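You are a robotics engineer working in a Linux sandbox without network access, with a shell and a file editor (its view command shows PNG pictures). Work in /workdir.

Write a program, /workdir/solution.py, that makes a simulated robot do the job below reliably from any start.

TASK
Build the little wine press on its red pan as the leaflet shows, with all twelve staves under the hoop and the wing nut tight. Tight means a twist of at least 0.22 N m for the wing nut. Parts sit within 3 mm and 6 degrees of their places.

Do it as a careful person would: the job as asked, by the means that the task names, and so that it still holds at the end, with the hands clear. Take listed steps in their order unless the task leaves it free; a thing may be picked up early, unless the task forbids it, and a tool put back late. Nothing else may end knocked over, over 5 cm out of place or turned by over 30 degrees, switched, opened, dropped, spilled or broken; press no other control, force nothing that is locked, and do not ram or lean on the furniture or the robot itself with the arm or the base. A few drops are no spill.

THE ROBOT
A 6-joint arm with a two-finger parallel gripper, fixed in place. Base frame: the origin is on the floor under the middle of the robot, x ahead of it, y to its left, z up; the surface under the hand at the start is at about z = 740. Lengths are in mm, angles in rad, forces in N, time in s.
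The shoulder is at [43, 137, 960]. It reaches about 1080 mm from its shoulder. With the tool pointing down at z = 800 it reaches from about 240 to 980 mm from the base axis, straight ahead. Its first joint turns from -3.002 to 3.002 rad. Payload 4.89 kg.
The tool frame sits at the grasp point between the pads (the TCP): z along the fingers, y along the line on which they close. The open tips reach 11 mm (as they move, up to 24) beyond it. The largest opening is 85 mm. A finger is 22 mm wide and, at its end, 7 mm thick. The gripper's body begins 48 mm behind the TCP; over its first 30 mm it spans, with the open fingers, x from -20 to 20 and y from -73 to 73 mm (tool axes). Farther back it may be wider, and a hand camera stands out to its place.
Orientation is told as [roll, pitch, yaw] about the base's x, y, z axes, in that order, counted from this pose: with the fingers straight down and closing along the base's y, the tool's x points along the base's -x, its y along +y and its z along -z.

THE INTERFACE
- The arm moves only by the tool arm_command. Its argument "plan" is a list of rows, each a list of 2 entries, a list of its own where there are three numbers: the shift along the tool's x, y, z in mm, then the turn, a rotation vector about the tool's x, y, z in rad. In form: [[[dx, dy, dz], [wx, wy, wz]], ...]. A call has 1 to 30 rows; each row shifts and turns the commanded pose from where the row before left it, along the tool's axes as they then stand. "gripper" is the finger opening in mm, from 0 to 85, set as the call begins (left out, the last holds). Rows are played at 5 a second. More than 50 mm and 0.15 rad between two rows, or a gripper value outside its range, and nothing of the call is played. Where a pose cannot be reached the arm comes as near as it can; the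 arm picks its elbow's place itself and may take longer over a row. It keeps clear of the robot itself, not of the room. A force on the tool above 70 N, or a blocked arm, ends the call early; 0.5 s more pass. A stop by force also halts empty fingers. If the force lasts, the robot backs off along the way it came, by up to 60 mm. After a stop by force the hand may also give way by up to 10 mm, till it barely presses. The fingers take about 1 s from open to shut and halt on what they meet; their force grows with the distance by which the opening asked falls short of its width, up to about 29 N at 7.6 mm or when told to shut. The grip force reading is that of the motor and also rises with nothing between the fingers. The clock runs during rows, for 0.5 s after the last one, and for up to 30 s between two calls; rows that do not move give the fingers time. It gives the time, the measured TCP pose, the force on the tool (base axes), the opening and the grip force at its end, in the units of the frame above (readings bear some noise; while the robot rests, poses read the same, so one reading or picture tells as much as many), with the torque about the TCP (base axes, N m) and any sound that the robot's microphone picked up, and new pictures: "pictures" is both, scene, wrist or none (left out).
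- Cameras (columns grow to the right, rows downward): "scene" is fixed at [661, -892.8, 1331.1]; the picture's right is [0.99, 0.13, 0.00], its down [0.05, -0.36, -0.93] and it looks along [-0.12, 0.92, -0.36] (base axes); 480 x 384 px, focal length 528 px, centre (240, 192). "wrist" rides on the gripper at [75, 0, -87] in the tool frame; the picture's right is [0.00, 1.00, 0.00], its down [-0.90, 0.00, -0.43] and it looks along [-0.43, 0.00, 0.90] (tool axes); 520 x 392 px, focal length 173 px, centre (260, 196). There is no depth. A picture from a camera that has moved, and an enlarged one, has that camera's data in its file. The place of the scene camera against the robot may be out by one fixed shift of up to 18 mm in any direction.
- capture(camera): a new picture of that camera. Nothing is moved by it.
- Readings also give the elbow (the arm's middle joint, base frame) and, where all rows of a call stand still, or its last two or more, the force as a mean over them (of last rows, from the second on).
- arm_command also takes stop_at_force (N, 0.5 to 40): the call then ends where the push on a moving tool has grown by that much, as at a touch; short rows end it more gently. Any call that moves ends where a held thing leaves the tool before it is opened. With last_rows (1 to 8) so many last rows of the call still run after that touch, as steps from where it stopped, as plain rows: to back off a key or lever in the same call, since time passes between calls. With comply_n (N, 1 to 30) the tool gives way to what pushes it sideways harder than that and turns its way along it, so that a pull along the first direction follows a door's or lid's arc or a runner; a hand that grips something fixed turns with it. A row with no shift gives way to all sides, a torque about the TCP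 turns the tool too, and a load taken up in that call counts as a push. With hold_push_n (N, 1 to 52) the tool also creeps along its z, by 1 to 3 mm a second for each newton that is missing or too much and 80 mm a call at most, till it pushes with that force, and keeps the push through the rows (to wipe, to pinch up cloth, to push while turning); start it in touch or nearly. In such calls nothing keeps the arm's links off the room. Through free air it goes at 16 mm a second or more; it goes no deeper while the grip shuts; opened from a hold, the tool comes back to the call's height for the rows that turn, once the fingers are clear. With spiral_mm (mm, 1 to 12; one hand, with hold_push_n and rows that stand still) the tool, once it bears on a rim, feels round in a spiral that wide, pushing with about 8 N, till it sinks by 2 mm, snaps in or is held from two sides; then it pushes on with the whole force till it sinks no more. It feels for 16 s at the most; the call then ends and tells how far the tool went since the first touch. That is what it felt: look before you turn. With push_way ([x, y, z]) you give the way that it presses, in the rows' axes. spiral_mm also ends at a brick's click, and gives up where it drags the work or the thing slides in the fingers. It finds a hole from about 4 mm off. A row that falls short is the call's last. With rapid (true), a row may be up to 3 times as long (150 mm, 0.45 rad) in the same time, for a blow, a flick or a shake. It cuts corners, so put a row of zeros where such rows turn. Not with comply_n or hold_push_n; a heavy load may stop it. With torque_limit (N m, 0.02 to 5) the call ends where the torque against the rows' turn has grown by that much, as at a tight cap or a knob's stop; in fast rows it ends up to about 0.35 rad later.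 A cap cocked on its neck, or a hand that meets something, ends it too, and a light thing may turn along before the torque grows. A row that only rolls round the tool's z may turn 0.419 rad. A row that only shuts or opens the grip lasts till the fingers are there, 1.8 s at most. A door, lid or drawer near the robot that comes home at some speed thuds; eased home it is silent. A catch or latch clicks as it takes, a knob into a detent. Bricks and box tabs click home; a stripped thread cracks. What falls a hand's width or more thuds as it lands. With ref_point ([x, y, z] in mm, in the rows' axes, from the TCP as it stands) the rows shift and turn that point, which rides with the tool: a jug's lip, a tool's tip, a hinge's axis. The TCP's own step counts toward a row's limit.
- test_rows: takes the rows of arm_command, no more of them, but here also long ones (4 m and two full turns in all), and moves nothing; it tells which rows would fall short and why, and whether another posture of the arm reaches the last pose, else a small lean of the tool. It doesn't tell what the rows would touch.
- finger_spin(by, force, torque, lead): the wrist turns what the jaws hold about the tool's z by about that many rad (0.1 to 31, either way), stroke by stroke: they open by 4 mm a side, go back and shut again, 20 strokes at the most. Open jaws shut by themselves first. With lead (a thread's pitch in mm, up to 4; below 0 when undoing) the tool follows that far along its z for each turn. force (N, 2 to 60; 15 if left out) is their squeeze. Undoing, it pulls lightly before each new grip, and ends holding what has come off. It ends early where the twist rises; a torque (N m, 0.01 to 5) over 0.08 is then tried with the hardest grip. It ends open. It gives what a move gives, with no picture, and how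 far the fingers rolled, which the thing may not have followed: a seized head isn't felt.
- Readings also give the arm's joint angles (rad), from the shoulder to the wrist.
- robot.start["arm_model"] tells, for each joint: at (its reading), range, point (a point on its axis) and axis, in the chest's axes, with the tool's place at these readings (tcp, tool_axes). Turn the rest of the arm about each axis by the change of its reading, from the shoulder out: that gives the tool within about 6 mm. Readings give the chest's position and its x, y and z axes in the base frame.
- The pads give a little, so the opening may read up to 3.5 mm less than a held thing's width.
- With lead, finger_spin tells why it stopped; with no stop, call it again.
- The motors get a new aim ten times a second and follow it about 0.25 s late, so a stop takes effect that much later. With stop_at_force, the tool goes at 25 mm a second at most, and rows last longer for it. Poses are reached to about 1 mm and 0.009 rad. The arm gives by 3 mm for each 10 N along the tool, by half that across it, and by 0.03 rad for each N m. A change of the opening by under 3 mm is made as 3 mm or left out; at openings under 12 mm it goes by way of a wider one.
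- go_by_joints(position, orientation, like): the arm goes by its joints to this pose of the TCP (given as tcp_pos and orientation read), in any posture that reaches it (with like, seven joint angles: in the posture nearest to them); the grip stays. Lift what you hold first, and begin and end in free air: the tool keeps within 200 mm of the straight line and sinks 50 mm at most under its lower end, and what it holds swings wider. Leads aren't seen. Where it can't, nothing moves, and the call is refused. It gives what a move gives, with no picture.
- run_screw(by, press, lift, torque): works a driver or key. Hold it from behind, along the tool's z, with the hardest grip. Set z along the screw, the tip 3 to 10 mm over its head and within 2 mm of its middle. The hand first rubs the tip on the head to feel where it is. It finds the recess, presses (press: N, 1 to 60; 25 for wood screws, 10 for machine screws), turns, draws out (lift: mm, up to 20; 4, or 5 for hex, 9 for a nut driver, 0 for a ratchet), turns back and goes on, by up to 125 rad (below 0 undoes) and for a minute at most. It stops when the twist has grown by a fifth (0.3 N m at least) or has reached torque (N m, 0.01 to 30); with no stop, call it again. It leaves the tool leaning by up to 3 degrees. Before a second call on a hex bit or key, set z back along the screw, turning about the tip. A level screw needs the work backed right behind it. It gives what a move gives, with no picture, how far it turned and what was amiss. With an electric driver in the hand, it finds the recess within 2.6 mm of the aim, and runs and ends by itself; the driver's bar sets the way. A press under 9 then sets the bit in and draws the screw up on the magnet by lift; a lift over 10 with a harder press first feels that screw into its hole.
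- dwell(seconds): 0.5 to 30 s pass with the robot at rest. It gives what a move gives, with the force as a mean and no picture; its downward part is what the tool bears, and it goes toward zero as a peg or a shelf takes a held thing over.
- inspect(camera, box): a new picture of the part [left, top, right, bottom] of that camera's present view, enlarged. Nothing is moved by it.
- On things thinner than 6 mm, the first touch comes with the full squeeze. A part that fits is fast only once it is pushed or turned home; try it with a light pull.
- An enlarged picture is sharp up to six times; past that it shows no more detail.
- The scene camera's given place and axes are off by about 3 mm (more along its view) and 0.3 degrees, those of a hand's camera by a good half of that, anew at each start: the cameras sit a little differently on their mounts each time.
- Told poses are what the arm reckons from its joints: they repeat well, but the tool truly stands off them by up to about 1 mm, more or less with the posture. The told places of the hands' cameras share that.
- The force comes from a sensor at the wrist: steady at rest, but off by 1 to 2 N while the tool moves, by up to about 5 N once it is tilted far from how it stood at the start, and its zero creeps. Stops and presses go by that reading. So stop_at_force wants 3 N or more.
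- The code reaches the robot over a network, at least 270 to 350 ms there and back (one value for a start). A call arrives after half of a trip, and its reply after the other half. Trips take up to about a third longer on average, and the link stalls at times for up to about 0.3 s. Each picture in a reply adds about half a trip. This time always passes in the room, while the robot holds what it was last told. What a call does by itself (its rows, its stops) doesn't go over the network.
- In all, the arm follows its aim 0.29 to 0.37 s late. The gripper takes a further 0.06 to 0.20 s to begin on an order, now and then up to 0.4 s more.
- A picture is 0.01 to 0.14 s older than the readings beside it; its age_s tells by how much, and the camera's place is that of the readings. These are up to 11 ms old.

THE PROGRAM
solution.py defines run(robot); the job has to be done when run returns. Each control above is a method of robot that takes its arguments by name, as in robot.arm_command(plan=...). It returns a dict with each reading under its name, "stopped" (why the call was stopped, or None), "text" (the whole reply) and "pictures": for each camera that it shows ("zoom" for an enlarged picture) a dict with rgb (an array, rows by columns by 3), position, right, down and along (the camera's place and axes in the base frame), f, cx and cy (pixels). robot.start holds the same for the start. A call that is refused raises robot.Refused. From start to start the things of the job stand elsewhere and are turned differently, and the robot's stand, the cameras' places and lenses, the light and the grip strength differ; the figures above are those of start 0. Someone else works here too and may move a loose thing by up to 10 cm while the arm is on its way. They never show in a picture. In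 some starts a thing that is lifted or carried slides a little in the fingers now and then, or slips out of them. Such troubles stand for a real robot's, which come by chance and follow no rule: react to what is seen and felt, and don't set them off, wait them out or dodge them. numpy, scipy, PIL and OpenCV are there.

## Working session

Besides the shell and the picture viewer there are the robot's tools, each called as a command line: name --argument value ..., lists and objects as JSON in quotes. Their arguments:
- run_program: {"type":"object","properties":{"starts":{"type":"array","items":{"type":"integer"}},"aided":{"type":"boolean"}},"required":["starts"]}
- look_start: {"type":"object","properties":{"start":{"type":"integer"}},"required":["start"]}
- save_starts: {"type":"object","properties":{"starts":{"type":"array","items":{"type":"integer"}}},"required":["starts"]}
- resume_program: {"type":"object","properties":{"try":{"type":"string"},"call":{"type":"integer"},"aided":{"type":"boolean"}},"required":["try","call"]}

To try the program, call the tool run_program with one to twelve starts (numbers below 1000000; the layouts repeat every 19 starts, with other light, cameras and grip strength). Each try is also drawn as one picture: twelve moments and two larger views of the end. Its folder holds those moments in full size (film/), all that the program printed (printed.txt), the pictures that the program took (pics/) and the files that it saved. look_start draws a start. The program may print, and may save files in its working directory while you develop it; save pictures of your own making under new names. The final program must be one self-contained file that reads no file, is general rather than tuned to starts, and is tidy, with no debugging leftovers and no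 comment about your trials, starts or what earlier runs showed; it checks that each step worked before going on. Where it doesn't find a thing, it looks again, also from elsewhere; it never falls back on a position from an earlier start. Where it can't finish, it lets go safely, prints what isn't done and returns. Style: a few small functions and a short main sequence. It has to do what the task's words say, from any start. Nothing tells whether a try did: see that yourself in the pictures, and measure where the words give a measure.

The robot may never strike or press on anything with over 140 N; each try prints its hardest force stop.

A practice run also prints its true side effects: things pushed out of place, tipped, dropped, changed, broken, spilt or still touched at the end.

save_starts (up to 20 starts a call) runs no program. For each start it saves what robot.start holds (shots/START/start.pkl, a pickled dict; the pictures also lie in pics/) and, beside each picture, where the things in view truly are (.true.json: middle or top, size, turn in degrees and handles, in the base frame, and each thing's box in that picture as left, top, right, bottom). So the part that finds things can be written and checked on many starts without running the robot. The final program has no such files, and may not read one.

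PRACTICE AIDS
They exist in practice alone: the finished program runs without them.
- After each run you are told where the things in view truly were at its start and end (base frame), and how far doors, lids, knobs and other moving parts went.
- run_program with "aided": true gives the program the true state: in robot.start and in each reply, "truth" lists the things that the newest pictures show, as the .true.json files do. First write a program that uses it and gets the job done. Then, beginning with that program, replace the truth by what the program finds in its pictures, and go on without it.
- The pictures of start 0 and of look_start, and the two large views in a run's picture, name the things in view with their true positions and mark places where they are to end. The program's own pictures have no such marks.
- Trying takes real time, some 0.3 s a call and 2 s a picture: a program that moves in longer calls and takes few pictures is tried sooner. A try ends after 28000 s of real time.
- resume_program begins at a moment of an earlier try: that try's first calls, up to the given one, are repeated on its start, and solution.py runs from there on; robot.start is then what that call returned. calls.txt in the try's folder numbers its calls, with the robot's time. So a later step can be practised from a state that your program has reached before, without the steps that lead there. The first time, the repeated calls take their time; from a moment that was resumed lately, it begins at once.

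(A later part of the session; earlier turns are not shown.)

```bash
cd /workdir; cat src/a_geo.py src/b_parts.py
```

```text
"""Builds the little wine press: half-moon boards, blocks, plate, staves, hoop, washer, wing nut.

Every part is found by matching a model of its edges to pictures of the hand's camera. A grasp is
chosen that is in reach and clear of the other things both where the part lies and where it goes;
a part that lies wrongly is first stood upright. Lengths are in mm, poses are 4 x 4 matrices.
"""
import contextlib
import functools
import itertools

import cv2
import numpy as np
from scipy import ndimage
from scipy.spatial.transform import Rotation

UP = np.array([0.0, 0.0, 1.0])


def note(*items):  #D
    print(*items, file=open("log.txt", "a"))  #D
class Stuck(Exception):
    """The job cannot go on."""


class Mishap(Exception):
    """A part is not where it was thought to be, so the step begins anew."""


# ---------------------------------------------------------------- poses

def pose(shift=(0, 0, 0), turn=(0, 0, 0)):
    """A pose from a shift and a rotation vector."""
    T = np.eye(4)
    T[:3, :3] = cv2.Rodrigues(np.array(turn, float))[0]
    T[:3, 3] = shift
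    return T


def flat(x, y, z, yaw=0.0):
    return pose((x, y, z), (0, 0, yaw))


def inv(T):
    return np.linalg.inv(T)


def apply(T, points):
    return np.asarray(points, float) @ T[:3, :3].T + T[:3, 3]


def moved(T, shift=(0, 0, 0), turn=(0, 0, 0)):
    """T shifted, and turned about its own origin, along the base's axes."""
    out = pose(T[:3, 3] + shift, turn)
    out[:3, :3] = out[:3, :3] @ T[:3, :3]
    return out


def turn_of(T):
    return Rotation.from_matrix(T[:3, :3]).as_rotvec()


def yaw_of(T):
    return np.arctan2(T[1, 0], T[0, 0])


def norm(v):
    return np.linalg.norm(v, axis=-1)


def unit(v):
    return v / np.maximum(norm(v), 1e-9)[..., None]


def angle(a, b):
    return np.arccos(np.clip(unit(a) @ unit(b), -1, 1))


def turn_onto(a, b):
    """The shortest turn that brings the direction a onto b."""
    return unit(np.cross(a, b)) * angle(a, b)


# ---------------------------------------------------------------- shapes

def circle(radius, corners=36, phase=0.0):
    a = phase + np.arange(corners) * 2 * np.pi / corners
    return radius * np.c_[np.cos(a), np.sin(a)]


def sphere(count):
    """Directions spread evenly all round, from the top down."""
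    z = 1 - (2 * np.arange(count) + 1) / count
    return np.c_[np.sqrt(1 - z ** 2)[:, None] * np.c_[np.cos(2.4 * np.arange(count)), np.sin(2.4 * np.arange(count))], z]


def rect(x0, x1, y0, y1):
    return np.array([[x0, y0], [x1, y0], [x1, y1], [x0, y1]], float)


def at_height(outline, z):
    return np.c_[outline, np.full(len(outline), float(z))]


class Solid:
    """A convex prism over an outline; it may taper upward, have a round bore, and have chamfered edges."""

    def __init__(self, outline, z0, z1, taper=1.0, bore=0.0, chamfer=0.0):
        self.low, self.high = at_height(outline, z0), at_height(outline * taper, z1)
        self.bore, self.chamfer = bore, chamfer
        sides = unit(np.cross(np.roll(self.low, -1, 0) - self.low, self.high - self.low))
        self.normals = np.vstack([sides, UP, -UP])
        self.offsets = np.r_[np.sum(sides * self.low, 1), z1, -z0]

    def edges(self):
        """Each edge as its two ends and the normals of the faces that meet in it."""
        n = len(self.low)
        for i in range(n):
            j, side = (i + 1) % n, self.normals[i]
            yield self.low[i], self.low[j], side, -UP
            yield self.high[i], self.high[j], side, UP
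            yield self.low[j], self.high[j], side, self.normals[j]
        if self.bore:
            yield from loop_edges(at_height(circle(self.bore, 24), self.high[0, 2]), UP)
            yield from loop_edges(at_height(circle(self.bore, 24), self.low[0, 2]), -UP)

    def holds(self, points):
        inside = np.all(points @ self.normals.T < self.offsets, -1)
        return inside & (norm(points[..., :2]) >= self.bore)

    def hides(self, points, eye):
        """Which points the solid hides from the eye."""
        way = eye - points
        room, rate = self.offsets - 0.4 - points @ self.normals.T, way @ self.normals.T
        t = room / np.where(np.abs(rate) < 1e-9, 1e-9, rate)
        enter, leave = np.where(rate < 0, t, 0).max(1), np.where(rate >= 0, t, 1).min(1)
        hidden = np.maximum(enter, 0) < np.minimum(leave, 1)
        if self.bore:
            widest = np.maximum(*(norm((points + way * s[:, None])[:, :2]) for s in (enter, leave)))
            hidden &= widest > self.bore + 0.4
        return hidden


def box(x0, x1, y0, y1, z0, z1, chamfer=0.0):
    return Solid(rect(x0, x1, y0, y1), z0, z1, chamfer=chamfer)


def loop_edges(corners, normal):
    for a, b in zip(corners, np.roll(corners, -1, 0)):
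        yield a, b, normal, normal


class Shape:
    """Solids and lines drawn on level faces, with points spread along all their edges."""

    def __init__(self, solids, lines=(), step=2.5):
        self.solids = solids
        edges = [(*e, s.chamfer) for s in solids for e in s.edges()] + [(*e, 0) for c in lines for e in loop_edges(c, UP)]
        samples = []
        for a, b, first, second, chamfer in edges:
            length = norm(b - a) - 2 * chamfer
            count = max(1, int(round(length / step)))
            for t in chamfer + length * (np.arange(count) + 0.5) / count:
                samples.append([a + unit(b - a) * t, unit(b - a), first, second, [chamfer] * 3])
        samples = np.array(samples)
        points, first, second = samples[:, 0], samples[:, 2], samples[:, 3]
        bend = np.sum(first * second, 1)
        filled = sum(self.holds(points + 0.2 * (i * first + j * second)) for i in (-1, 1) for j in (-1, 1))
        keep = (bend > 0.9) | (filled % 2 == 1)
        self.points, self.tangents, self.first, self.second, self.chamfer = samples[keep].transpose(1, 0, 2)
        self.sharp = ((bend < 0.9) | (bend > 0.99999))[keep]
        self.low, self.high = self.points.min(0), self.points.max(0)
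        self.middle, self.radius = (self.low + self.high) / 2, norm(self.high - self.low) / 2

    def holds(self, points):
        return np.any([s.holds(points) for s in self.solids], 0)

    def hides(self, points, eye):
        return np.any([s.hides(points, eye) for s in self.solids], 0)

    def outline(self, eye):
        """Indices of the edge points that show from the eye."""
        first, second = (np.sum(n * (eye - self.points), 1) > 0 for n in (self.first, self.second))
        shown = np.flatnonzero(np.where(self.sharp, first | second, first != second))
        return shown[~self.hides(self.points[shown], eye)]

    def seen_from(self, eye, shown):
        """Where these edge points appear, given the chamfers, and how surely."""
        points, first, second, chamfer = (a[shown] for a in (self.points, self.first, self.second, self.chamfer))
        facing = [np.sum(n * unit(eye - points), 1)[:, None] for n in (first, second)]
        crease = np.minimum(*facing) > 0
        front, back = np.where(facing[0] > facing[1], first, second), np.where(facing[0] > facing[1], second, first)
        inward = np.where(crease, (first + second) / 2, np.where(sum(facing) > 0, front, back))
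        return points - chamfer * inward, 1 / (1 + chamfer[:, :1] * crease)


def spread_round(middle, radius):
    return middle + radius * np.vstack([np.eye(3), -np.eye(3)])


# ---------------------------------------------------------------- the kit

FLOOR, POCKET_TOP, SPINDLE_TOP, POCKET_RADIUS = 35.0, 50.0, 141.0, 60.0
BOARD_THICKNESS = 10.0


def pan_shape():
    walls = [at_height(circle(r / np.cos(np.pi / 12), 12, np.pi / 12), POCKET_TOP) for r in (50.7, 69.75)]
    pocket = at_height(rect(POCKET_RADIUS - 6.6, POCKET_RADIUS + 6.6, -12.6, 12.6), POCKET_TOP)
    pockets = [apply(flat(0, 0, 0, k * np.pi / 6), pocket) for k in range(12)]
    spindle = [Solid(circle(6, 24), FLOOR, SPINDLE_TOP - 1), Solid(circle(6, 24), SPINDLE_TOP - 1, SPINDLE_TOP, 5 / 6)]
    return Shape(spindle, walls + pockets + [at_height(circle(95.5, 72), POCKET_TOP - 0.5)])


def moon_shape():
    start = np.arcsin(8 / 49)
    a = np.linspace(start, np.pi - start, 21)
    ear = np.array([[8.1, 3], [48.9, 3], [49 * np.cos(start), 8], [8.1, 8]])
    return Shape([Solid(49 * np.c_[np.cos(a), np.sin(a)], 0, 14), Solid(ear, 0, 14), Solid((ear * [-1, 1])[::-1], 0, 14),
                  box(-35.8, 35.8, 16.3, 32, 14, 27.8), box(-16.7, 16.7, 16.3, 32, 27.8, 31.8)])


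PAN = pan_shape()
PAN_BODY = Shape([Solid(circle(97), 0, FLOOR), Solid(circle(97), FLOOR, POCKET_TOP, bore=90), box(-6, 6, -128, -95, 0, 40),
                  Solid(circle(71), FLOOR, POCKET_TOP, bore=51), Solid(circle(6), FLOOR, SPINDLE_TOP)], step=9)
RIB_AND_SPOUT = Shape([box(-4.5, 4.5, -125, -98, 30, 36)], [at_height(rect(s, s + 38, -1.5, 1.5), FLOOR + 7) for s in (-47, 9)])
BOARD = Shape([box(-158, 158, -134, 134, 0, BOARD_THICKNESS)], step=4)
SOCKET = Shape([box(-11, 11, -17, 17, -42.5, -26.5)], [at_height(rect(-7, 7, -13, 13), -26.5)])
RACK_PLACES = [(x, y) for x in (-4, 61, 126) for y in (-97.5, -32.5, 32.5, 97.5)]
RACK = Shape([solid for x, y in RACK_PLACES for solid in (box(x - 6, x + 6, y - 12, y + 12, 26, 95, 1.5),
                                                          box(x - 11, x + 11, y - 17, y + 17, 10, 26))], step=6)


def fingertip(gap):
    """How far the tips reach beyond the TCP at this opening."""
    return np.sqrt(57.5 ** 2 - (gap / 2 - 5.5) ** 2) - 33.3


class Grip:
    """The tool's pose in a part's frame, the width that it closes on, and how little it is liked."""

    def __init__(self, tool, width, cost):
        self.tool, self.width, self.cost = tool, width, cost


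def grips(points, up, across, width, bite, leans, cost=0.0):
    """Grips from the side `up` that close along `across`, lean about that line, and reach `bite` mm below a point."""
    found, up = [], unit(np.array(up, float))
    for (rank, point), side, lean in itertools.product(enumerate(points), (1, -1), np.radians(leans)):
        y = side * unit(np.array(across, float))
        T = pose(point - up * (bite - 11 * abs(np.sin(lean))))
        T[:3, :3] = np.c_[np.cross(y, -up), y, -up]
        found.append(Grip(T @ pose(turn=(0, lean, 0)) @ pose((0, 0, -fingertip(width))), width, cost + 0.1 * rank + abs(lean)))
    return found


class Kind:
    """A sort of part.

    `tint` tests its colour, given as red, green and blue over the table's; `twins` are the turns that leave it
    alike; `rests` are the ways it can lie other than upright, as a tip about x after a turn about z, in degrees.
    """

    def __init__(self, name, shape, tint, twins, grips, rests):
        self.name, self.shape, self.tint, self.twins = name, shape, tint, twins
        self.grips = sorted(grips, key=lambda grip: grip.cost)
        self.rests = [pose(turn=(tip, 0, 0)) @ flat(0, 0, 0, turn) for tip, turn in np.radians([(0, 0), *rests])]

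    def lying(self, grounds, rest):
        """All the poses in which the part can lie in this way on these grounds, with its middle over the origin."""
        alike = sum((rest @ twin @ inv(rest))[2, 2] > 0.99 for twin in self.twins)
        size = norm(apply(rest, self.shape.points - self.shape.middle)[:, :2]).max()
        yaws = np.arange(0, 2 * np.pi / alike, 6 / size) if alike < 12 else [0]
        return [T for ground in grounds for T in resting(self.shape, rest, ground, yaws)]

    def tumbled(self):
        """Turns all round, of like ones only one, with the part's middle at the origin."""
        step = min(0.5, 13 / norm(self.shape.points - self.shape.middle).max())
        ups = [up for up in sphere(int(4 * np.pi / step ** 2)) if np.argmax([twin[:3, :3] @ up @ (0.9, 0.2, 0.4) for twin in self.twins]) == 0]
        return both(spins(int(2 * np.pi / step)), [pose(turn=turn_onto(up, UP)) @ pose(-self.shape.middle) for up in ups])


def spins(count):
    return [flat(0, 0, 0, 2 * np.pi * k / count) for k in range(count)]


def both(first, second):
    return [a @ b for a in first for b in second]


X, Y, Z = np.eye(3)
OVER = [np.eye(4), pose(turn=(np.pi, 0, 0))]
LEANS = (0, 5, -5, 10, -10, 16, -16, 23, -23, 30, -30)
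STEEP = (*LEANS, 37, -37, 45, -45, 54, -54)
ALONG_STAVE = [(0, 0, z) for z in (25, 31, 19, 12, 6, 0)]

MOON = Kind("half-moon board", moon_shape(), lambda r, g, b: g < 1.15, spins(1),
            grips([(0, 25.5, 22)], Z, X, 72, 5, STEEP) + grips([(x, 24.2, 22) for x in (-24, 24)], Z, Y, 16, 5, LEANS, 0.5),
            [(90, 0), (145, 0), (210, 0)])
BLOCK = Kind("pale block", Shape([box(-9, 9, -33, 33, -9, 9, 1)]), lambda r, g, b: g > 1.03,
             both(OVER, [pose(turn=(0, k * np.pi / 2, 0)) for k in range(4)]),
             grips([(0, 0, 0)], Z, Y, 66, 5, STEEP) + grips([(0, y, 0) for y in (0, 12, 24)], Z, X, 18, 3, STEEP, 0.5),
             [(90, 0)])
PLATE = Kind("red plate", Shape([Solid(circle(37.8, 48), 0, 7, bore=6.7), Solid(circle(15), 7, 21, bore=6.7)]),
             lambda r, g, b: r > 1.1 * g, spins(24), grips([(0, 0, 14)], Z, Y, 30, 5, LEANS)
             + [grip for grip in grips([(4, 0, 14)], Z, Y, 30, 5, STEEP) if grip.tool[0, 2] > 0.55], [(150, 0)])
STAVE = Kind("oak stave", Shape([box(-6, 6, -12, 12, -42.5, 42.5, 1.5)]), lambda r, g, b: g < 1.12 * r and b < 1.35 * r,
             both(OVER, spins(2)), grips([(0, 0, 34)], Z, X, 12, 12, LEANS) + grips([(0, 0, 34)], Z, Y, 24, 7, LEANS, 0.3)
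             + grips(ALONG_STAVE, X, Y, 24, 3.5, STEEP, 1) + grips(ALONG_STAVE, Y, X, 12, 7, STEEP, 1),
             [(90, 90), (90, 0)])
HOOP = Kind("hoop", Shape([Solid(circle(74.9, 72), 0, 14, 72 / 74.9, bore=69), Solid(circle(72, 72), 14, 17, 71.4 / 72, bore=53)]),
            lambda r, g, b: r < 0.95 * min(b, 1), spins(24), grips([(0, 62.2, 10)], Z, Y, 23, 7, LEANS), [(180, 0)])
WASHER = Kind("brass washer", Shape([Solid(circle(16), -4.5, 4.5, bore=6.7)], step=1.5), lambda r, g, b: True,
              both(OVER, spins(24)), grips([(0, 0, 0)], Z, Y, 32, 2.5, LEANS), [(90, 0)])
NUT = Kind("wing nut", Shape([Solid(circle(13), 0, 26, bore=6.5), box(11.2, 28.8, -4.9, 4.9, 11.2, 32.8, 1.8),
                              box(-28.8, -11.2, -4.9, 4.9, 11.2, 32.8, 1.8)], step=1.5), lambda r, g, b: r < 0.95 * min(b, 1),
           spins(2), grips([(0, 0, 22)], Z, X, 58, 8, LEANS)
           + [grip for s in (0.29, -0.29, 0.15, -0.15, 0) for bite in (11, 9)
              for grip in grips([(0, 0, 20)], Y + s * X, X - s * Y, 58, bite, STEEP, 3.2 - 0.2 * bite)]
           + grips([(x, 0, 22) for x in (28, -28)], Y, Z, 22, 7, LEANS[:7], 0.5) + grips([(0, 0, -1)], Y, X, 26, 6, [0], 1),
           [(90, 16), (90, -16), (90, 0), (180, 0)])
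HUB_GRIP = grips([(0, 0, 17)], Z, Y, 26, 8, [0])[0]
KIT = {HOOP: 1, MOON: 2, PLATE: 1, NUT: 1, WASHER: 1, BLOCK: 2, STAVE: 12}
```

```bash
cd /workdir; cat src/c_fit.py src/d_find.py
```

```text
# ---------------------------------------------------------------- fitting models to pictures

class View:
    """A picture of the hand's camera, with the pose of the camera and the things that block its sight."""

    def __init__(self, picture, mount, hand=None):
        self.told = np.eye(4)
        axes = np.array([picture[k] for k in ("right", "down", "along")], float).T
        self.told[:3, :3] = Rotation.from_matrix(axes).as_matrix()
        self.told[:3, 3] = picture["position"]
        self.camera = self.told @ mount
        self.f, self.centre = picture["f"], np.array([picture["cx"], picture["cy"]]) - 0.5
        self.image = cv2.GaussianBlur(np.float32(picture["rgb"]), (0, 0), 0.8)
        self.blockers = [hand] if hand else []
        self.open = np.ones(self.image.shape[:2], np.float32)
        for solid in hand[0].solids if hand else []:
            corners = self.project(apply(hand[1], np.vstack([solid.low, solid.high])))[0]
            cv2.fillConvexPoly(self.open, cv2.convexHull(np.int32(np.clip(corners, -2e4, 2e4))), 0)

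    def project(self, points):
        """Pixels and depths of points."""
        local = (points - self.camera[:3, 3]) @ self.camera[:3, :3]
        depth = np.maximum(local[..., 2], 1.0)
        return self.centre + self.f * local[..., :2] / depth[..., None], depth

    def covers(self, pixels, border=2):
        return np.all((pixels > border) & (pixels < np.array(self.image.shape[1::-1]) - 1 - border), -1)

    def colours(self, pixels, image=None):
        x, y = np.float32(pixels[..., 0]), np.float32(pixels[..., 1])
        return cv2.remap(self.image if image is None else image, x, y, cv2.INTER_LINEAR, borderMode=cv2.BORDER_REPLICATE)

    def shows(self, points, blockers=()):
        """Which points lie in the picture with nothing known in front of them."""
        seen, eye = self.covers(self.project(points)[0], 4), self.camera[:3, 3]
        for shape, T in [*self.blockers, *blockers]:
            way, to_middle = unit(points - eye), apply(T, shape.middle) - eye
            near = np.flatnonzero(seen & (norm(np.cross(way, to_middle)) < shape.radius + 2))
            if len(near):
                back = inv(T)
                seen[near] = ~shape.hides(apply(back, points[near]), apply(back, eye))
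        return seen


def visible_edges(shape, T, view, blockers):
    shown = shape.outline(apply(inv(T), view.camera[:3, 3]))
    return shown[view.shows(apply(T, shape.points[shown]), blockers)]


def edge_peaks(points, tangents, view, reach):
    """Looks across each model edge for picture edges: the way across, and their offsets (mm) and strengths."""
    pixels, depth = view.project(points)
    along = unit(view.project(points + tangents)[0] - pixels)
    across, scale = along[:, ::-1] * [1, -1], (view.f / depth)[:, None]
    stride, spacing = np.maximum(0.5, reach * scale / 14), np.maximum(1.2, 0.5 * scale)
    steps = np.arange(-16, 17) * stride
    line = pixels[:, None] + steps[..., None] * across[:, None]
    strips = [view.colours(line + (k * spacing * along)[:, None]) for k in (-2, -1, 0, 1, 2)]
    profile = np.mean(strips, 0)
    slope = norm(profile[:, 2:] - profile[:, :-2]) / (2 * stride)
    skew = norm(np.mean(strips[:2], 0) - np.mean(strips[3:], 0))[:, 1:-1] / (3 * spacing)
    contrast = (np.maximum(slope - skew, 0) / (norm(profile[:, 1:-1]) + 60))[:, 1:-1]
    strength = contrast ** 2 / (contrast ** 2 + 0.008 ** 2) * np.clip(1 + 0.1 * np.log(contrast / 0.06 + 1e-3), 0, 1)
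    strength *= (slope[:, 1:-1] >= slope[:, 2:]) & (slope[:, 1:-1] >= slope[:, :-2])
    best = np.argsort(-strength, 1)[:, :4]
    a, b, c = (np.take_along_axis(slope, best + k, 1) for k in range(3))
    offsets = (best - 14 + np.clip((a - c) / np.minimum(2 * (a - 2 * b + c), -1e-6), -0.5, 0.5)) * stride
    return across, offsets / scale, np.take_along_axis(strength, best, 1)


def edge_rows(shape, T, view, blockers, reach, frame):
    """How each edge moves with a small move of the frame or the camera, what lies near it, a pixel's size, its weight."""
    shown = visible_edges(shape, T, view, blockers)
    if len(shown) < 5:
        return None
    points, sure = shape.seen_from(apply(inv(T), view.camera[:3, 3]), shown)
    points, tangents = apply(T, points), shape.tangents[shown] @ T[:3, :3].T
    across, offsets, strengths = edge_peaks(points, tangents, view, reach)
    local = apply(inv(view.camera), points)
    push = np.c_[across, -np.sum(across * local[:, :2], 1) / local[:, 2]]
    framed = push @ view.camera[:3, :3].T @ frame[:3, :3]
    rows = np.c_[framed, np.cross(apply(inv(frame), points), framed), -push, -np.cross(local, push)]
    lengths = norm(np.cross(tangents, unit(points - view.camera[:3, 3])))
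    return rows * sure, offsets * sure, strengths, local[:, 2:] / view.f, lengths * sure[:, 0]


def best_step(rows, offsets, strengths, pixel, lengths, spread, drift, steps, width):
    """Refines the trial steps by weighted least squares. Gives the best, and the share of the edges that it matches."""
    prior, products = np.diag(1 / spread ** 2), (rows[:, :, None] * rows[:, None]).reshape(len(rows), -1)
    for slack in np.geomspace(width, 0.4, 7):
        miss = offsets - (steps @ rows.T)[..., None]
        belief = strengths * np.exp(-0.5 * (miss / np.maximum(slack, 0.6 * pixel)) ** 2)
        weight = lengths[:, None] * belief / (belief.sum(-1, keepdims=True) + 0.3)
        pull = np.sum(weight * miss, -1) @ rows - (drift + steps) @ prior
        steps = steps + np.linalg.solve((weight.sum(-1) @ products).reshape(-1, *prior.shape) + prior, pull[..., None])[..., 0]
    matched = belief.max(-1) @ lengths
    best = np.argmax(matched - np.sum(((drift + steps) / spread) ** 2, 1))
    return steps[best], matched[best] / (lengths.sum() + 3)


FREE = (30, 30, 30, 0.7, 0.7, 0.7)
UPRIGHT = (30, 30, 3, 1e-4, 1e-4, 0.7)
SETTLED = (5, 5, 5, 0.25, 0.25, 0.3)
RACKED = (3, 3, 0.5, 0.02, 0.02, 0.025)
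LEVEL = (30, 30, 0.05, 1e-4, 1e-4, 0.7)
ON_GROUND = (5, 5, 0.3, 1e-4, 1e-4, 0.3)
ONE_VIEW = (5, 5, 1, 0.03, 0.03, 0.3)
NEARLY = (1.5, 1.5, 0.5, 1e-4, 1e-4, 0.01)
FIXED = (1e-5,) * 6
SEAT = (2, 2, 3, 0.004, 0.004, 0.004)


def fit(shape, T, views, blockers=(), spread=FREE, reach=5.0, trials=24, frame=None):
    """Moves the shape onto the edges in the pictures. Gives its pose and the share of its edges that match.

    `spread` tells how far it may shift and turn, along the axes of `frame` or else about its middle; six more
    values let the camera's seat on the hand move too.
    """
    frame = pose(apply(T, shape.middle)) if frame is None else frame
    spread, drift, share = np.array(spread, float), np.zeros(len(spread)), 0.0
    levers = norm(np.cross(apply(inv(frame) @ T, shape.points)[:, None], np.eye(3))).max(0)
    scatter = np.minimum(spread, 0.4 * reach / np.resize(np.r_[1, 1, 1, levers], len(spread)))
    steps = np.random.default_rng(0).normal(size=(trials, len(spread))) * scatter * (np.arange(trials) > 0)[:, None]
    for reach in (reach, min(reach, 2.5), min(reach, 1.5)):
        found = [edges for edges in (edge_rows(shape, T, view, blockers, reach, frame) for view in views) if edges]
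        if not found:
            return T, 0.0
        rows, *peaks = (np.concatenate(part) for part in zip(*found))
        step, share = best_step(rows[:, :len(spread)], *peaks, spread, drift, steps, max(0.4, reach / 4))
        T, drift, steps = frame @ pose(step[:3], step[3:6]) @ inv(frame) @ T, drift + step, steps[:1]
        frame = frame @ pose(step[:3])
        for view in views if len(step) > 6 else ():
            view.camera = view.camera @ pose(step[6:9], step[9:])
    return T, share


def share_of(shape, T, views, blockers=()):
    """The share of the shape's edges that the pictures show at this pose."""
    return fit(shape, T, views, blockers, FIXED, 1.5, 1)[1]


def colour_of(shape, T, views, blockers=()):
    """The median colour of the shape's faces, just inside their edges."""
    found = [np.zeros((0, 3))]
    for view in views:
        shown = visible_edges(shape, T, view, blockers)
        points, first, second = (a[shown[shape.sharp[shown]]] for a in (shape.points, shape.first, shape.second))
        way = unit(apply(inv(T), view.camera[:3, 3]) - points)
        inner = np.vstack([(points - 3 * b)[(np.sum(a * way, 1) > 0.4) & (np.sum(a * b, 1) < 0.9)]
                           for a, b in ((first, second), (second, first))])
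        if len(inner):
            found.append(view.colours(view.project(apply(T, inner))[0][None])[0])
    return np.median(np.vstack(found), 0) if len(found) > 1 else np.zeros(3)


# ---------------------------------------------------------------- searching for things

def gradients(image):
    """How strongly the colour changes at each pixel: the cosine and sine of twice the direction times that, and itself."""
    gx, gy = (cv2.Sobel(np.log(image + 25), cv2.CV_32F, *way, scale=1 / 8) for way in ((1, 0), (0, 1)))
    return [cv2.GaussianBlur(np.sum(a, 2), (0, 0), 0.7) for a in (gx * gx - gy * gy, 2 * gx * gy, gx * gx + gy * gy)]


class EdgeMap:
    """The edges that several pictures agree on, in level layers over a patch of the table."""

    def __init__(self, views, low, high, cell):
        self.views, self.low, self.cell, self.layers = views, np.array(low, float), cell, {}
        x, y = (np.arange(a, b, cell) for a, b in zip(low, high))
        self.grid = np.stack(np.meshgrid(x, y), -1)
        self.pitch = 2 * cell

    def layer(self, level):
        """Edge directions at one height, as complex numbers of twice the angle and of size 0 to 1."""
        if level not in self.layers:
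            points = np.dstack([self.grid, np.full(self.grid.shape[:2], level * self.pitch)])
            total, count = 0.0, 0.0
            for view in self.views:
                pixels = view.project(points)[0]
                seen = view.covers(pixels) & (view.colours(pixels, view.open) > 0.5)
                cos, sin, power = gradients(view.colours(pixels))
                strongest = cv2.dilate(power, np.ones((3, 3)))
                total = total + seen * (cos + 1j * sin) / (0.5 * power + 0.5 * strongest + 0.015 ** 2)
                count = count + seen
            self.layers[level] = np.complex64(total / np.maximum(count, 1.3))
        return self.layers[level]

    def score(self, points, tangents):
        """For each cell, how well these edges match with the origin over it."""
        margin = int(np.abs(points[:, :2]).max() / self.cell) + 2
        rows, columns = self.grid.shape[:2]
        total = np.zeros((rows + 2 * margin, columns + 2 * margin), np.complex64)
        phases = np.complex64(-np.exp(-2j * np.arctan2(tangents[:, 1], tangents[:, 0])))
        for (x, y), z, phase in zip(margin - np.int32(np.round(points[:, :2] / self.cell)), points[:, 2], phases):
            total[y:y + rows, x:x + columns] += self.layer(int(round(z / self.pitch))) * phase
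        return total.real[margin:-margin, margin:-margin] / (len(points) + 3)

    def search(self, shape, poses, count):
        """The best places for a shape that takes one of these turns and heights, as (score, pose)."""
        best, which = np.full(self.grid.shape[:2], -1.0), np.zeros(self.grid.shape[:2], int)
        for k, T in enumerate(poses):
            score = self.score(*top_edges(shape, T))
            which[score > best] = k
            best = np.maximum(best, score)
        peaks = np.argwhere(best == ndimage.maximum_filter(best, int(14 / self.cell) | 1))
        peaks = sorted(map(tuple, peaks), key=lambda cell: -best[cell])[:count]
        return [(best[cell], moved(poses[which[cell]], (*self.grid[cell], 0))) for cell in peaks]


def top_edges(shape, T, most=70, steepest=0.6):
    """Points and directions of the edges that show from straight above."""
    up = T[2, :3]
    shown = shape.outline(shape.middle + 1e4 * up)
    facing = np.maximum(shape.first[shown] @ up, shape.second[shown] @ up) > 0.3
    shown = shown[(facing | ~shape.sharp[shown]) & (np.abs(shape.tangents[shown] @ up) < steepest)]
    shown = shown[np.unique(np.linspace(0, len(shown) - 1, most).astype(int))]
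    return apply(T, shape.points[shown]), shape.tangents[shown] @ T[:3, :3].T


def resting(shape, rest, ground, yaws):
    """Poses with the shape's middle over the origin, lying in this way on the ground."""
    middle = apply(rest, shape.middle)
    lying = moved(rest, (-middle[0], -middle[1], ground - apply(rest, shape.points)[:, 2].min()))
    return [flat(0, 0, 0, yaw) @ lying for yaw in yaws]


def new_edges(view, known):
    """The picture's edges that are not those of known things, spread a little, as the cosine and sine of twice their angle."""
    cos, sin, power = gradients(view.image)
    field = -(cos + 1j * sin) / (0.5 * power + 0.5 * cv2.dilate(power, np.ones((3, 3))) + 0.025 ** 2)
    old = np.zeros((*field.shape, 2), np.float32)
    for shape, T in known:
        shown = shape.outline(apply(inv(T), view.camera[:3, 3]))
        starts, ends = (view.project(apply(T, shape.points[shown] + s * shape.tangents[shown]))[0] for s in (-2, 2))
        for a, b in zip(starts, ends):
            twice = 2 * np.arctan2(*(b - a)[::-1])
            if view.covers(a):
                cv2.line(old, np.int32(np.round(a)), np.int32(np.round(b)), (np.cos(twice), np.sin(twice)), 3)
    field *= cv2.erode(view.open, np.ones((7, 7))) * (old[..., 0] * field.real + old[..., 1] * field.imag <= 0.6 * np.abs(field))
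    spread = cv2.GaussianBlur(np.float32(np.dstack([field.real, field.imag, np.abs(field)])), (0, 0), 2.2)
    return spread[..., :2] / np.maximum(spread[..., 2:], 0.25)


class EdgeCloud:
    """The new edges that several pictures agree on, in a block of space, for finding a part that lies anyhow."""
    CELL, MARGIN = 4.5, 18
    WAYS = sphere(120)[:60]

    def __init__(self, views, known, low, high):
        self.grid = np.stack(np.meshgrid(*(np.arange(a, b, self.CELL) for a, b in zip(low, high)), indexing="ij"), -1)
        points, total, count = self.grid.reshape(len(self.grid), -1, 3), 0.0, 0.0
        for view in views:
            pixels = view.project(points)[0]
            field = (view.colours(pixels, new_edges(view, known)) @ (1, -1j)) * view.covers(pixels)
            slant, (right, down, along) = (pixels - view.centre) @ (1, 1j) / view.f, view.camera[:3, :3].T
            drawn = np.complex64(right + 1j * down - slant[..., None] * along)
            total = total + (np.complex64(field)[..., None, None] * drawn[..., None] * drawn[..., None, :]).real
            count = count + view.covers(pixels)
        total = (total / np.maximum(count, 0.7 * len(views))[..., None, None]).reshape(*self.grid.shape[:3], 9)
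        self.support = [np.pad(np.int16(100 * total @ np.outer(way, way).ravel()), self.MARGIN) for way in self.WAYS]

    def search(self, shape, turns, count):
        """The best places for a shape that takes one of these turns about its middle, as (score, pose)."""
        size = self.grid.shape[:3]
        best, which = np.zeros(size, np.float32), np.zeros(size, int)
        for k, T in enumerate(turns):
            points, tangents = top_edges(shape, T, 44, 0.95)
            total = np.zeros(size, np.int16)
            for (x, y, z), way in zip(self.MARGIN + np.int32(np.round(points / self.CELL)), np.abs(tangents @ self.WAYS.T).argmax(1)):
                total += self.support[way][x:x + size[0], y:y + size[1], z:z + size[2]]
            score = total * np.float32(0.01 / (np.sum(tangents[:, :2] ** 2) + 8))
            which[score > best] = k
            best = np.maximum(best, score)
        peaks = sorted(map(tuple, np.argwhere(best == ndimage.maximum_filter(best, 3))), key=lambda cell: -best[cell])
        return [(best[cell], moved(turns[which[cell]], self.grid[cell])) for cell in peaks[:count]]
```

```bash
cd /workdir; cat src/e_arm.py src/f_pan.py
```

```text
# ---------------------------------------------------------------- the arm

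DOWN = np.diag([-1.0, 1.0, -1.0, 1.0])
CAMERA = np.array([75.0, 0.0, -87.0])
OPEN = 85.0
MAST, MAST_ROOM = np.array([-103.0, -162.0]), 113.0
SCATTER = np.diag(np.repeat([0.4, 0.003], 3) ** 2)


def hand_boxes(gap):
    """The hand as boxes (x0, x1, y0, y1, z0, z1) in the tool frame; the last three lie behind the camera's sight."""
    tip, y = fingertip(gap), gap / 2
    finger = [(-11, 11, y, y + 7.5, tip - 38, tip), (-8, 8, y, y + 13, tip - 38, tip - 8),
              (-14, 14, y + 1, y + 22, tip - 50, tip - 36), (-20, 20, y + 1, y + 32, -70, tip - 44)]
    mirrored = [(x0, x1, -y1, -y0, z0, z1) for x0, x1, y0, y1, z0, z1 in finger]
    return np.array(finger + mirrored + [(-20, 20, -73, 73, -80, -48), (-64, 38, -75, 75, -125, -78),
                                         (-43, 43, -43, 43, -240, -100), (38, 100, -16, 16, -130, -79)], float)


@functools.lru_cache(None)
def hand_shape(gap):
    return Shape([box(*b) for b in hand_boxes(gap)[:-3]], step=50)


class Reach:
    """Where the arm's joints stand for a pose of the tool, with the elbow up."""

    def __init__(self, start):
        model = start["arm_model"]
        points, side = np.array(model["point"]) + start["chest position"], np.array(model["axis"][1])
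        self.shoulder = points[0]
        self.upper, self.fore = (norm(np.cross(points[b] - points[a], side)) for a, b in ((1, 3), (3, 4)))
        self.offset = (points[5] - points[0]) @ side
        self.wrist = abs((points[6] - points[5]) @ np.array(model["axis"][5]))
        self.tool = (np.array(model["tcp"]) + start["chest position"] - points[5]) @ np.array(model["tool_axes"][2])

    def wrist_axes(self, position, way):
        """The wrist's middle, the direction of the elbow's axis, and that of the wrist's second axis."""
        middle = position - self.tool * way
        x, y = (middle - self.shoulder)[:2]
        heading = np.arctan2(y, x) - np.arcsin(min(1.0, self.offset / np.hypot(x, y)))
        side = np.array([-np.sin(heading), np.cos(heading), 0])
        return middle, side, unit(np.cross(way, side))

    def bends(self, position, way):
        """The two ends of the forearm, the direction of the elbow's axis, and how far the arm is stretched."""
        middle, side, axis = self.wrist_axes(position, way)
        span = middle - self.wrist * axis - self.offset * side - self.shoulder
        along = (self.upper ** 2 - self.fore ** 2 + span @ span) / (2 * norm(span))
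        elbow = unit(span) * along + np.cross(unit(span), side) * np.sqrt(max(0.0, self.upper ** 2 - along ** 2))
        return self.shoulder + elbow, self.shoulder + span, side, norm(span)

    def lack(self, position, way):
        """By how much the arm would be overstretched, or too near to the mast on its stand."""
        elbow, end, side, stretch = self.bends(position, way)
        limbs = np.vstack([np.linspace(elbow, end, 12), np.linspace(elbow, elbow + self.offset * side, 5)])
        return max(stretch + 10 - self.upper - self.fore, MAST_ROOM - norm(limbs[:, :2] - MAST).min())

    def roll(self, T):
        axis = self.wrist_axes(T[:3, 3], T[:3, 2])[2]
        return np.arctan2(axis @ T[:3, 1], -axis @ T[:3, 0])

    def allows(self, T):
        _, _, side, stretch = self.bends(T[:3, 3], T[:3, 2])
        return stretch > 230 and abs(self.roll(T)) < 2.95 and abs(side @ T[:3, 2]) < 0.93 and self.lack(T[:3, 3], T[:3, 2]) < 0

    def leaning(self, position, way):
        """The tool's direction, leaned as far as it takes to reach the position."""
        for _ in range(80):
            lack = self.lack(position, way)
            if lack < 0:
                break
            slope = np.array([self.lack(position, unit(way + 0.003 * axis)) - lack for axis in np.eye(3)])
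            way = unit(way - 0.01 * unit(slope))
        return way

    def tool_pose(self, position, way, roll):
        way = self.leaning(position, unit(way))
        x = -self.wrist_axes(position, way)[2]
        T = pose(position)
        T[:3, :3] = np.c_[x, np.cross(way, x), way]
        return T @ flat(0, 0, 0, roll)

    def links(self, T):
        """Middles of balls of 65 mm radius that hold the wrist and the forearm."""
        middle, side, axis = self.wrist_axes(T[:3, 3], T[:3, 2])
        elbow, end = self.bends(T[:3, 3], T[:3, 2])[:2]
        bend = middle - self.wrist * axis
        return np.vstack([middle, (middle + bend) / 2, bend, (bend + end) / 2, np.linspace(end, elbow, 6)])

    def between(self, A, B, step=35.0):
        """Poses on the straight way from A to B, the last one included, starting and ending softly."""
        rolls = self.roll(A), self.roll(B)
        size = max(norm(B[:3, 3] - A[:3, 3]) / step, (abs(rolls[1] - rolls[0]) + angle(A[:3, 2], B[:3, 2])) / 0.12)
        weights = np.ones(int(np.ceil(size)) + 1)
        weights[[0, -1]] = 0.5
        shares = np.cumsum(weights) / weights.sum()
        return [self.tool_pose(*((1 - s) * a + s * b for a, b in ((A[:3, 3], B[:3, 3]), (A[:3, 2], B[:3, 2]), rolls)))
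                for s in shares]


class Arm:
    """Sends poses as rows, and keeps track of where the tool is and where it is told to be."""

    def __init__(self, robot):
        self.robot, self.reach, self.mount = robot, Reach(robot.start), np.eye(4)
        self.read(robot.start)
        self.aim, self.doubt = self.at, SCATTER
        picture = robot.start["pictures"]["wrist"]
        self.camera = inv(self.at) @ View(picture, self.mount).told
        self.f, self.size = picture["f"], np.array(picture["rgb"].shape[1::-1])

    def read(self, reply):
        self.reply, self.gap, self.stopped = reply, reply["finger_gap"], reply["stopped"]
        self.at = pose(reply["tcp_pos"], Rotation.from_euler("xyz", reply["orientation"]).as_rotvec()) @ DOWN

    def send(self, poses, **options):
        steps = [inv(a) @ b for a, b in zip([self.aim] + poses, poses)]
        try:
            self.read(self.robot.arm_command(plan=[[s[:3, 3].tolist(), turn_of(s).tolist()] for s in steps], **options))
        except self.robot.Refused as refusal:
            raise Mishap(f"a move was refused ({refusal})") from refusal
        self.track(poses[-1])
        if self.stopped and "left the tool" in self.stopped:
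            raise Mishap("the part slipped out of the fingers")

    def track(self, aim):
        """Rows are steps from a commanded pose that is never told, so a Kalman filter follows it by the readings."""
        back, miss = inv(aim) @ self.aim, inv(aim) @ self.at
        miss = np.r_[miss[:3, 3], turn_of(miss)]
        if self.stopped or norm(miss[:3]) > 4 or norm(miss[3:]) > 0.03:
            self.aim, self.doubt = self.at, SCATTER
            return
        carry = np.kron(np.eye(2), back[:3, :3])
        carry[:3, 3:] = np.cross(back[:3, 3], back[:3, :3].T).T
        doubt = carry @ self.doubt @ carry.T + 0.03 * SCATTER
        gain = doubt @ inv(doubt + SCATTER)
        self.aim, self.doubt = aim @ pose(*np.split(gain @ miss, 2)), doubt - gain @ doubt

    def follow(self, poses, **options):
        """Goes through the poses; false where the move was stopped or fell short."""
        fine, last = [], self.aim
        for T in poses:
            shift, turn = T[:3, 3] - last[:3, 3], turn_of(T @ inv(last))
            count = int(max(norm(shift) / 44, norm(turn) / 0.135)) + 1
            fine += [moved(last, shift * k / count, turn * k / count) for k in range(1, count + 1)]
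            last = T
        last = self.aim
        for rows in np.array_split(fine, (len(fine) + 28) // 29):
            self.send([last] * (last is not self.aim) + list(rows), **options)
            last = rows[-1]
            if self.stopped or norm((self.at - last)[:3, 3]) > 15:
                return False
        return True

    def line(self, T, step=20.0, **options):
        count = int(norm(T[:3, 3] - self.aim[:3, 3]) / step) + 1
        shift, turn = T[:3, 3] - self.aim[:3, 3], turn_of(T @ inv(self.aim))
        return self.follow([moved(self.aim, shift * k / count, turn * k / count) for k in range(1, count + 1)], **options)

    def jaws(self, gap):
        self.send([self.aim] * 3, gripper=float(np.clip(gap, 0, OPEN)))

    def view(self, picture):
        return View(picture, self.mount, (hand_shape(round(self.gap)), self.at))

    def look(self, points=None, window=None):
        """A picture enlarged round these points, or to this window of the camera's whole view."""
        if window is None:
            local = apply(inv(self.at @ self.camera), points)
            pixels = self.size / 2 + self.f * local[:, :2] / np.maximum(local[:, 2:], 20)
            middle = np.clip((pixels.min(0) + pixels.max(0)) / 2, 0, self.size)
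            half = self.size / 2 * np.clip(np.max((np.ptp(pixels, axis=0) + 6) / self.size), 1 / 6, 1)
            middle = np.clip(middle, half, self.size - half)
            window = [*(middle - half), *(middle + half)]
        return self.view(self.robot.inspect(camera="wrist", box=[int(round(v)) for v in window])["pictures"]["zoom"])


# ---------------------------------------------------------------- the pan, and the camera's seat

TABLE, HIGH = 740.0, 360.0
AHEAD = (110, 0, 410, 226)
PAN_VIEWS = ([(roll, lean, -20, 0, -175) for roll, lean in ((2.4, 0), (1.2, 0.35), (0, 0.4), (-1.2, -0.3), (-2.4, 0))]
             + [(0, 0, -60, y, -300) for y in (-230, 230)])


def around(arm, radius, azimuth, roll=0.0):
    """A pose high over the table, given round the arm's first joint and short of the mast."""
    azimuth = np.clip(azimuth, -1.7, 2.0)
    x, y = arm.reach.shoulder[:2] + radius * np.array([np.cos(azimuth), np.sin(azimuth)])
    return arm.reach.tool_pose(np.array([x, y, TABLE + HIGH]), -UP, roll)


def azimuth_of(arm, T):
    x, y = (T[:3, 3] - arm.reach.shoulder)[:2]
    return np.arctan2(y, x)


def spot_pan(arm):
    """The pan's pose, but for its twelve like turns, if it shows from where the hand is."""
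    whole, below = arm.look(window=(0, 0, *arm.size)), arm.at[:2, 3]
    poses = [flat(0, 0, TABLE, yaw) for yaw in np.radians(range(0, 30, 6))]
    found = [fit(PAN, T, [whole], spread=LEVEL, reach=12)
             for _, T in EdgeMap([whole], below - 550, below + 550, 3).search(PAN, poses, 8)]
    for T, _ in sorted(found, key=lambda item: -item[1])[:2]:
        T, share = fit(PAN, T, [arm.look(apply(T, PAN.points))], spread=UPRIGHT, reach=10, trials=80)
        note("pan?", T[:3, 3].round(), round(share, 2))  #D
        if share > 0.5:
            return T
    return None


def find_pan(arm):
    """The pan's pose: the origin under the spindle on the table, x along the rib, the spout toward -y."""
    first = azimuth_of(arm, arm.at)
    for offset in (0, 0.6, -0.6, 1.2, -1.2, 1.8, -1.8):
        if offset:
            arm.follow(arm.reach.between(arm.aim, around(arm, 600, first + offset)))
        pan = spot_pan(arm)
        if pan is None:
            continue
        arm.follow(arm.reach.between(arm.aim, around(arm, norm((pan[:3, 3] - arm.reach.shoulder)[:2]), azimuth_of(arm, pan))))
        views, top = [], apply(pan, (0, 0, POCKET_TOP))
        for roll, lean, *place in PAN_VIEWS:
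            way = arm.reach.tool_pose(top, -UP, roll) @ pose(turn=(0, lean, 0))
            arm.follow(arm.reach.between(arm.aim, way @ pose(place)))
            views.append(arm.look(apply(pan, at_height(circle(128), POCKET_TOP))))
        pan, share = fit(PAN, pan, views, spread=UPRIGHT + SEAT, reach=8, trials=60)
        turns = [pan @ turn for turn in spins(12)]
        scores = [share_of(RIB_AND_SPOUT, T, views, [(PAN, T)]) for T in turns]
        note("pan", pan[:3, 3].round(2), round(share, 2), np.sort(scores)[-3:].round(2))  #D
        if share > 0.55:
            arm.mount = inv(views[0].told) @ views[0].camera
            return turns[np.argmax(scores)]
    raise Stuck("the pan was not found")
```

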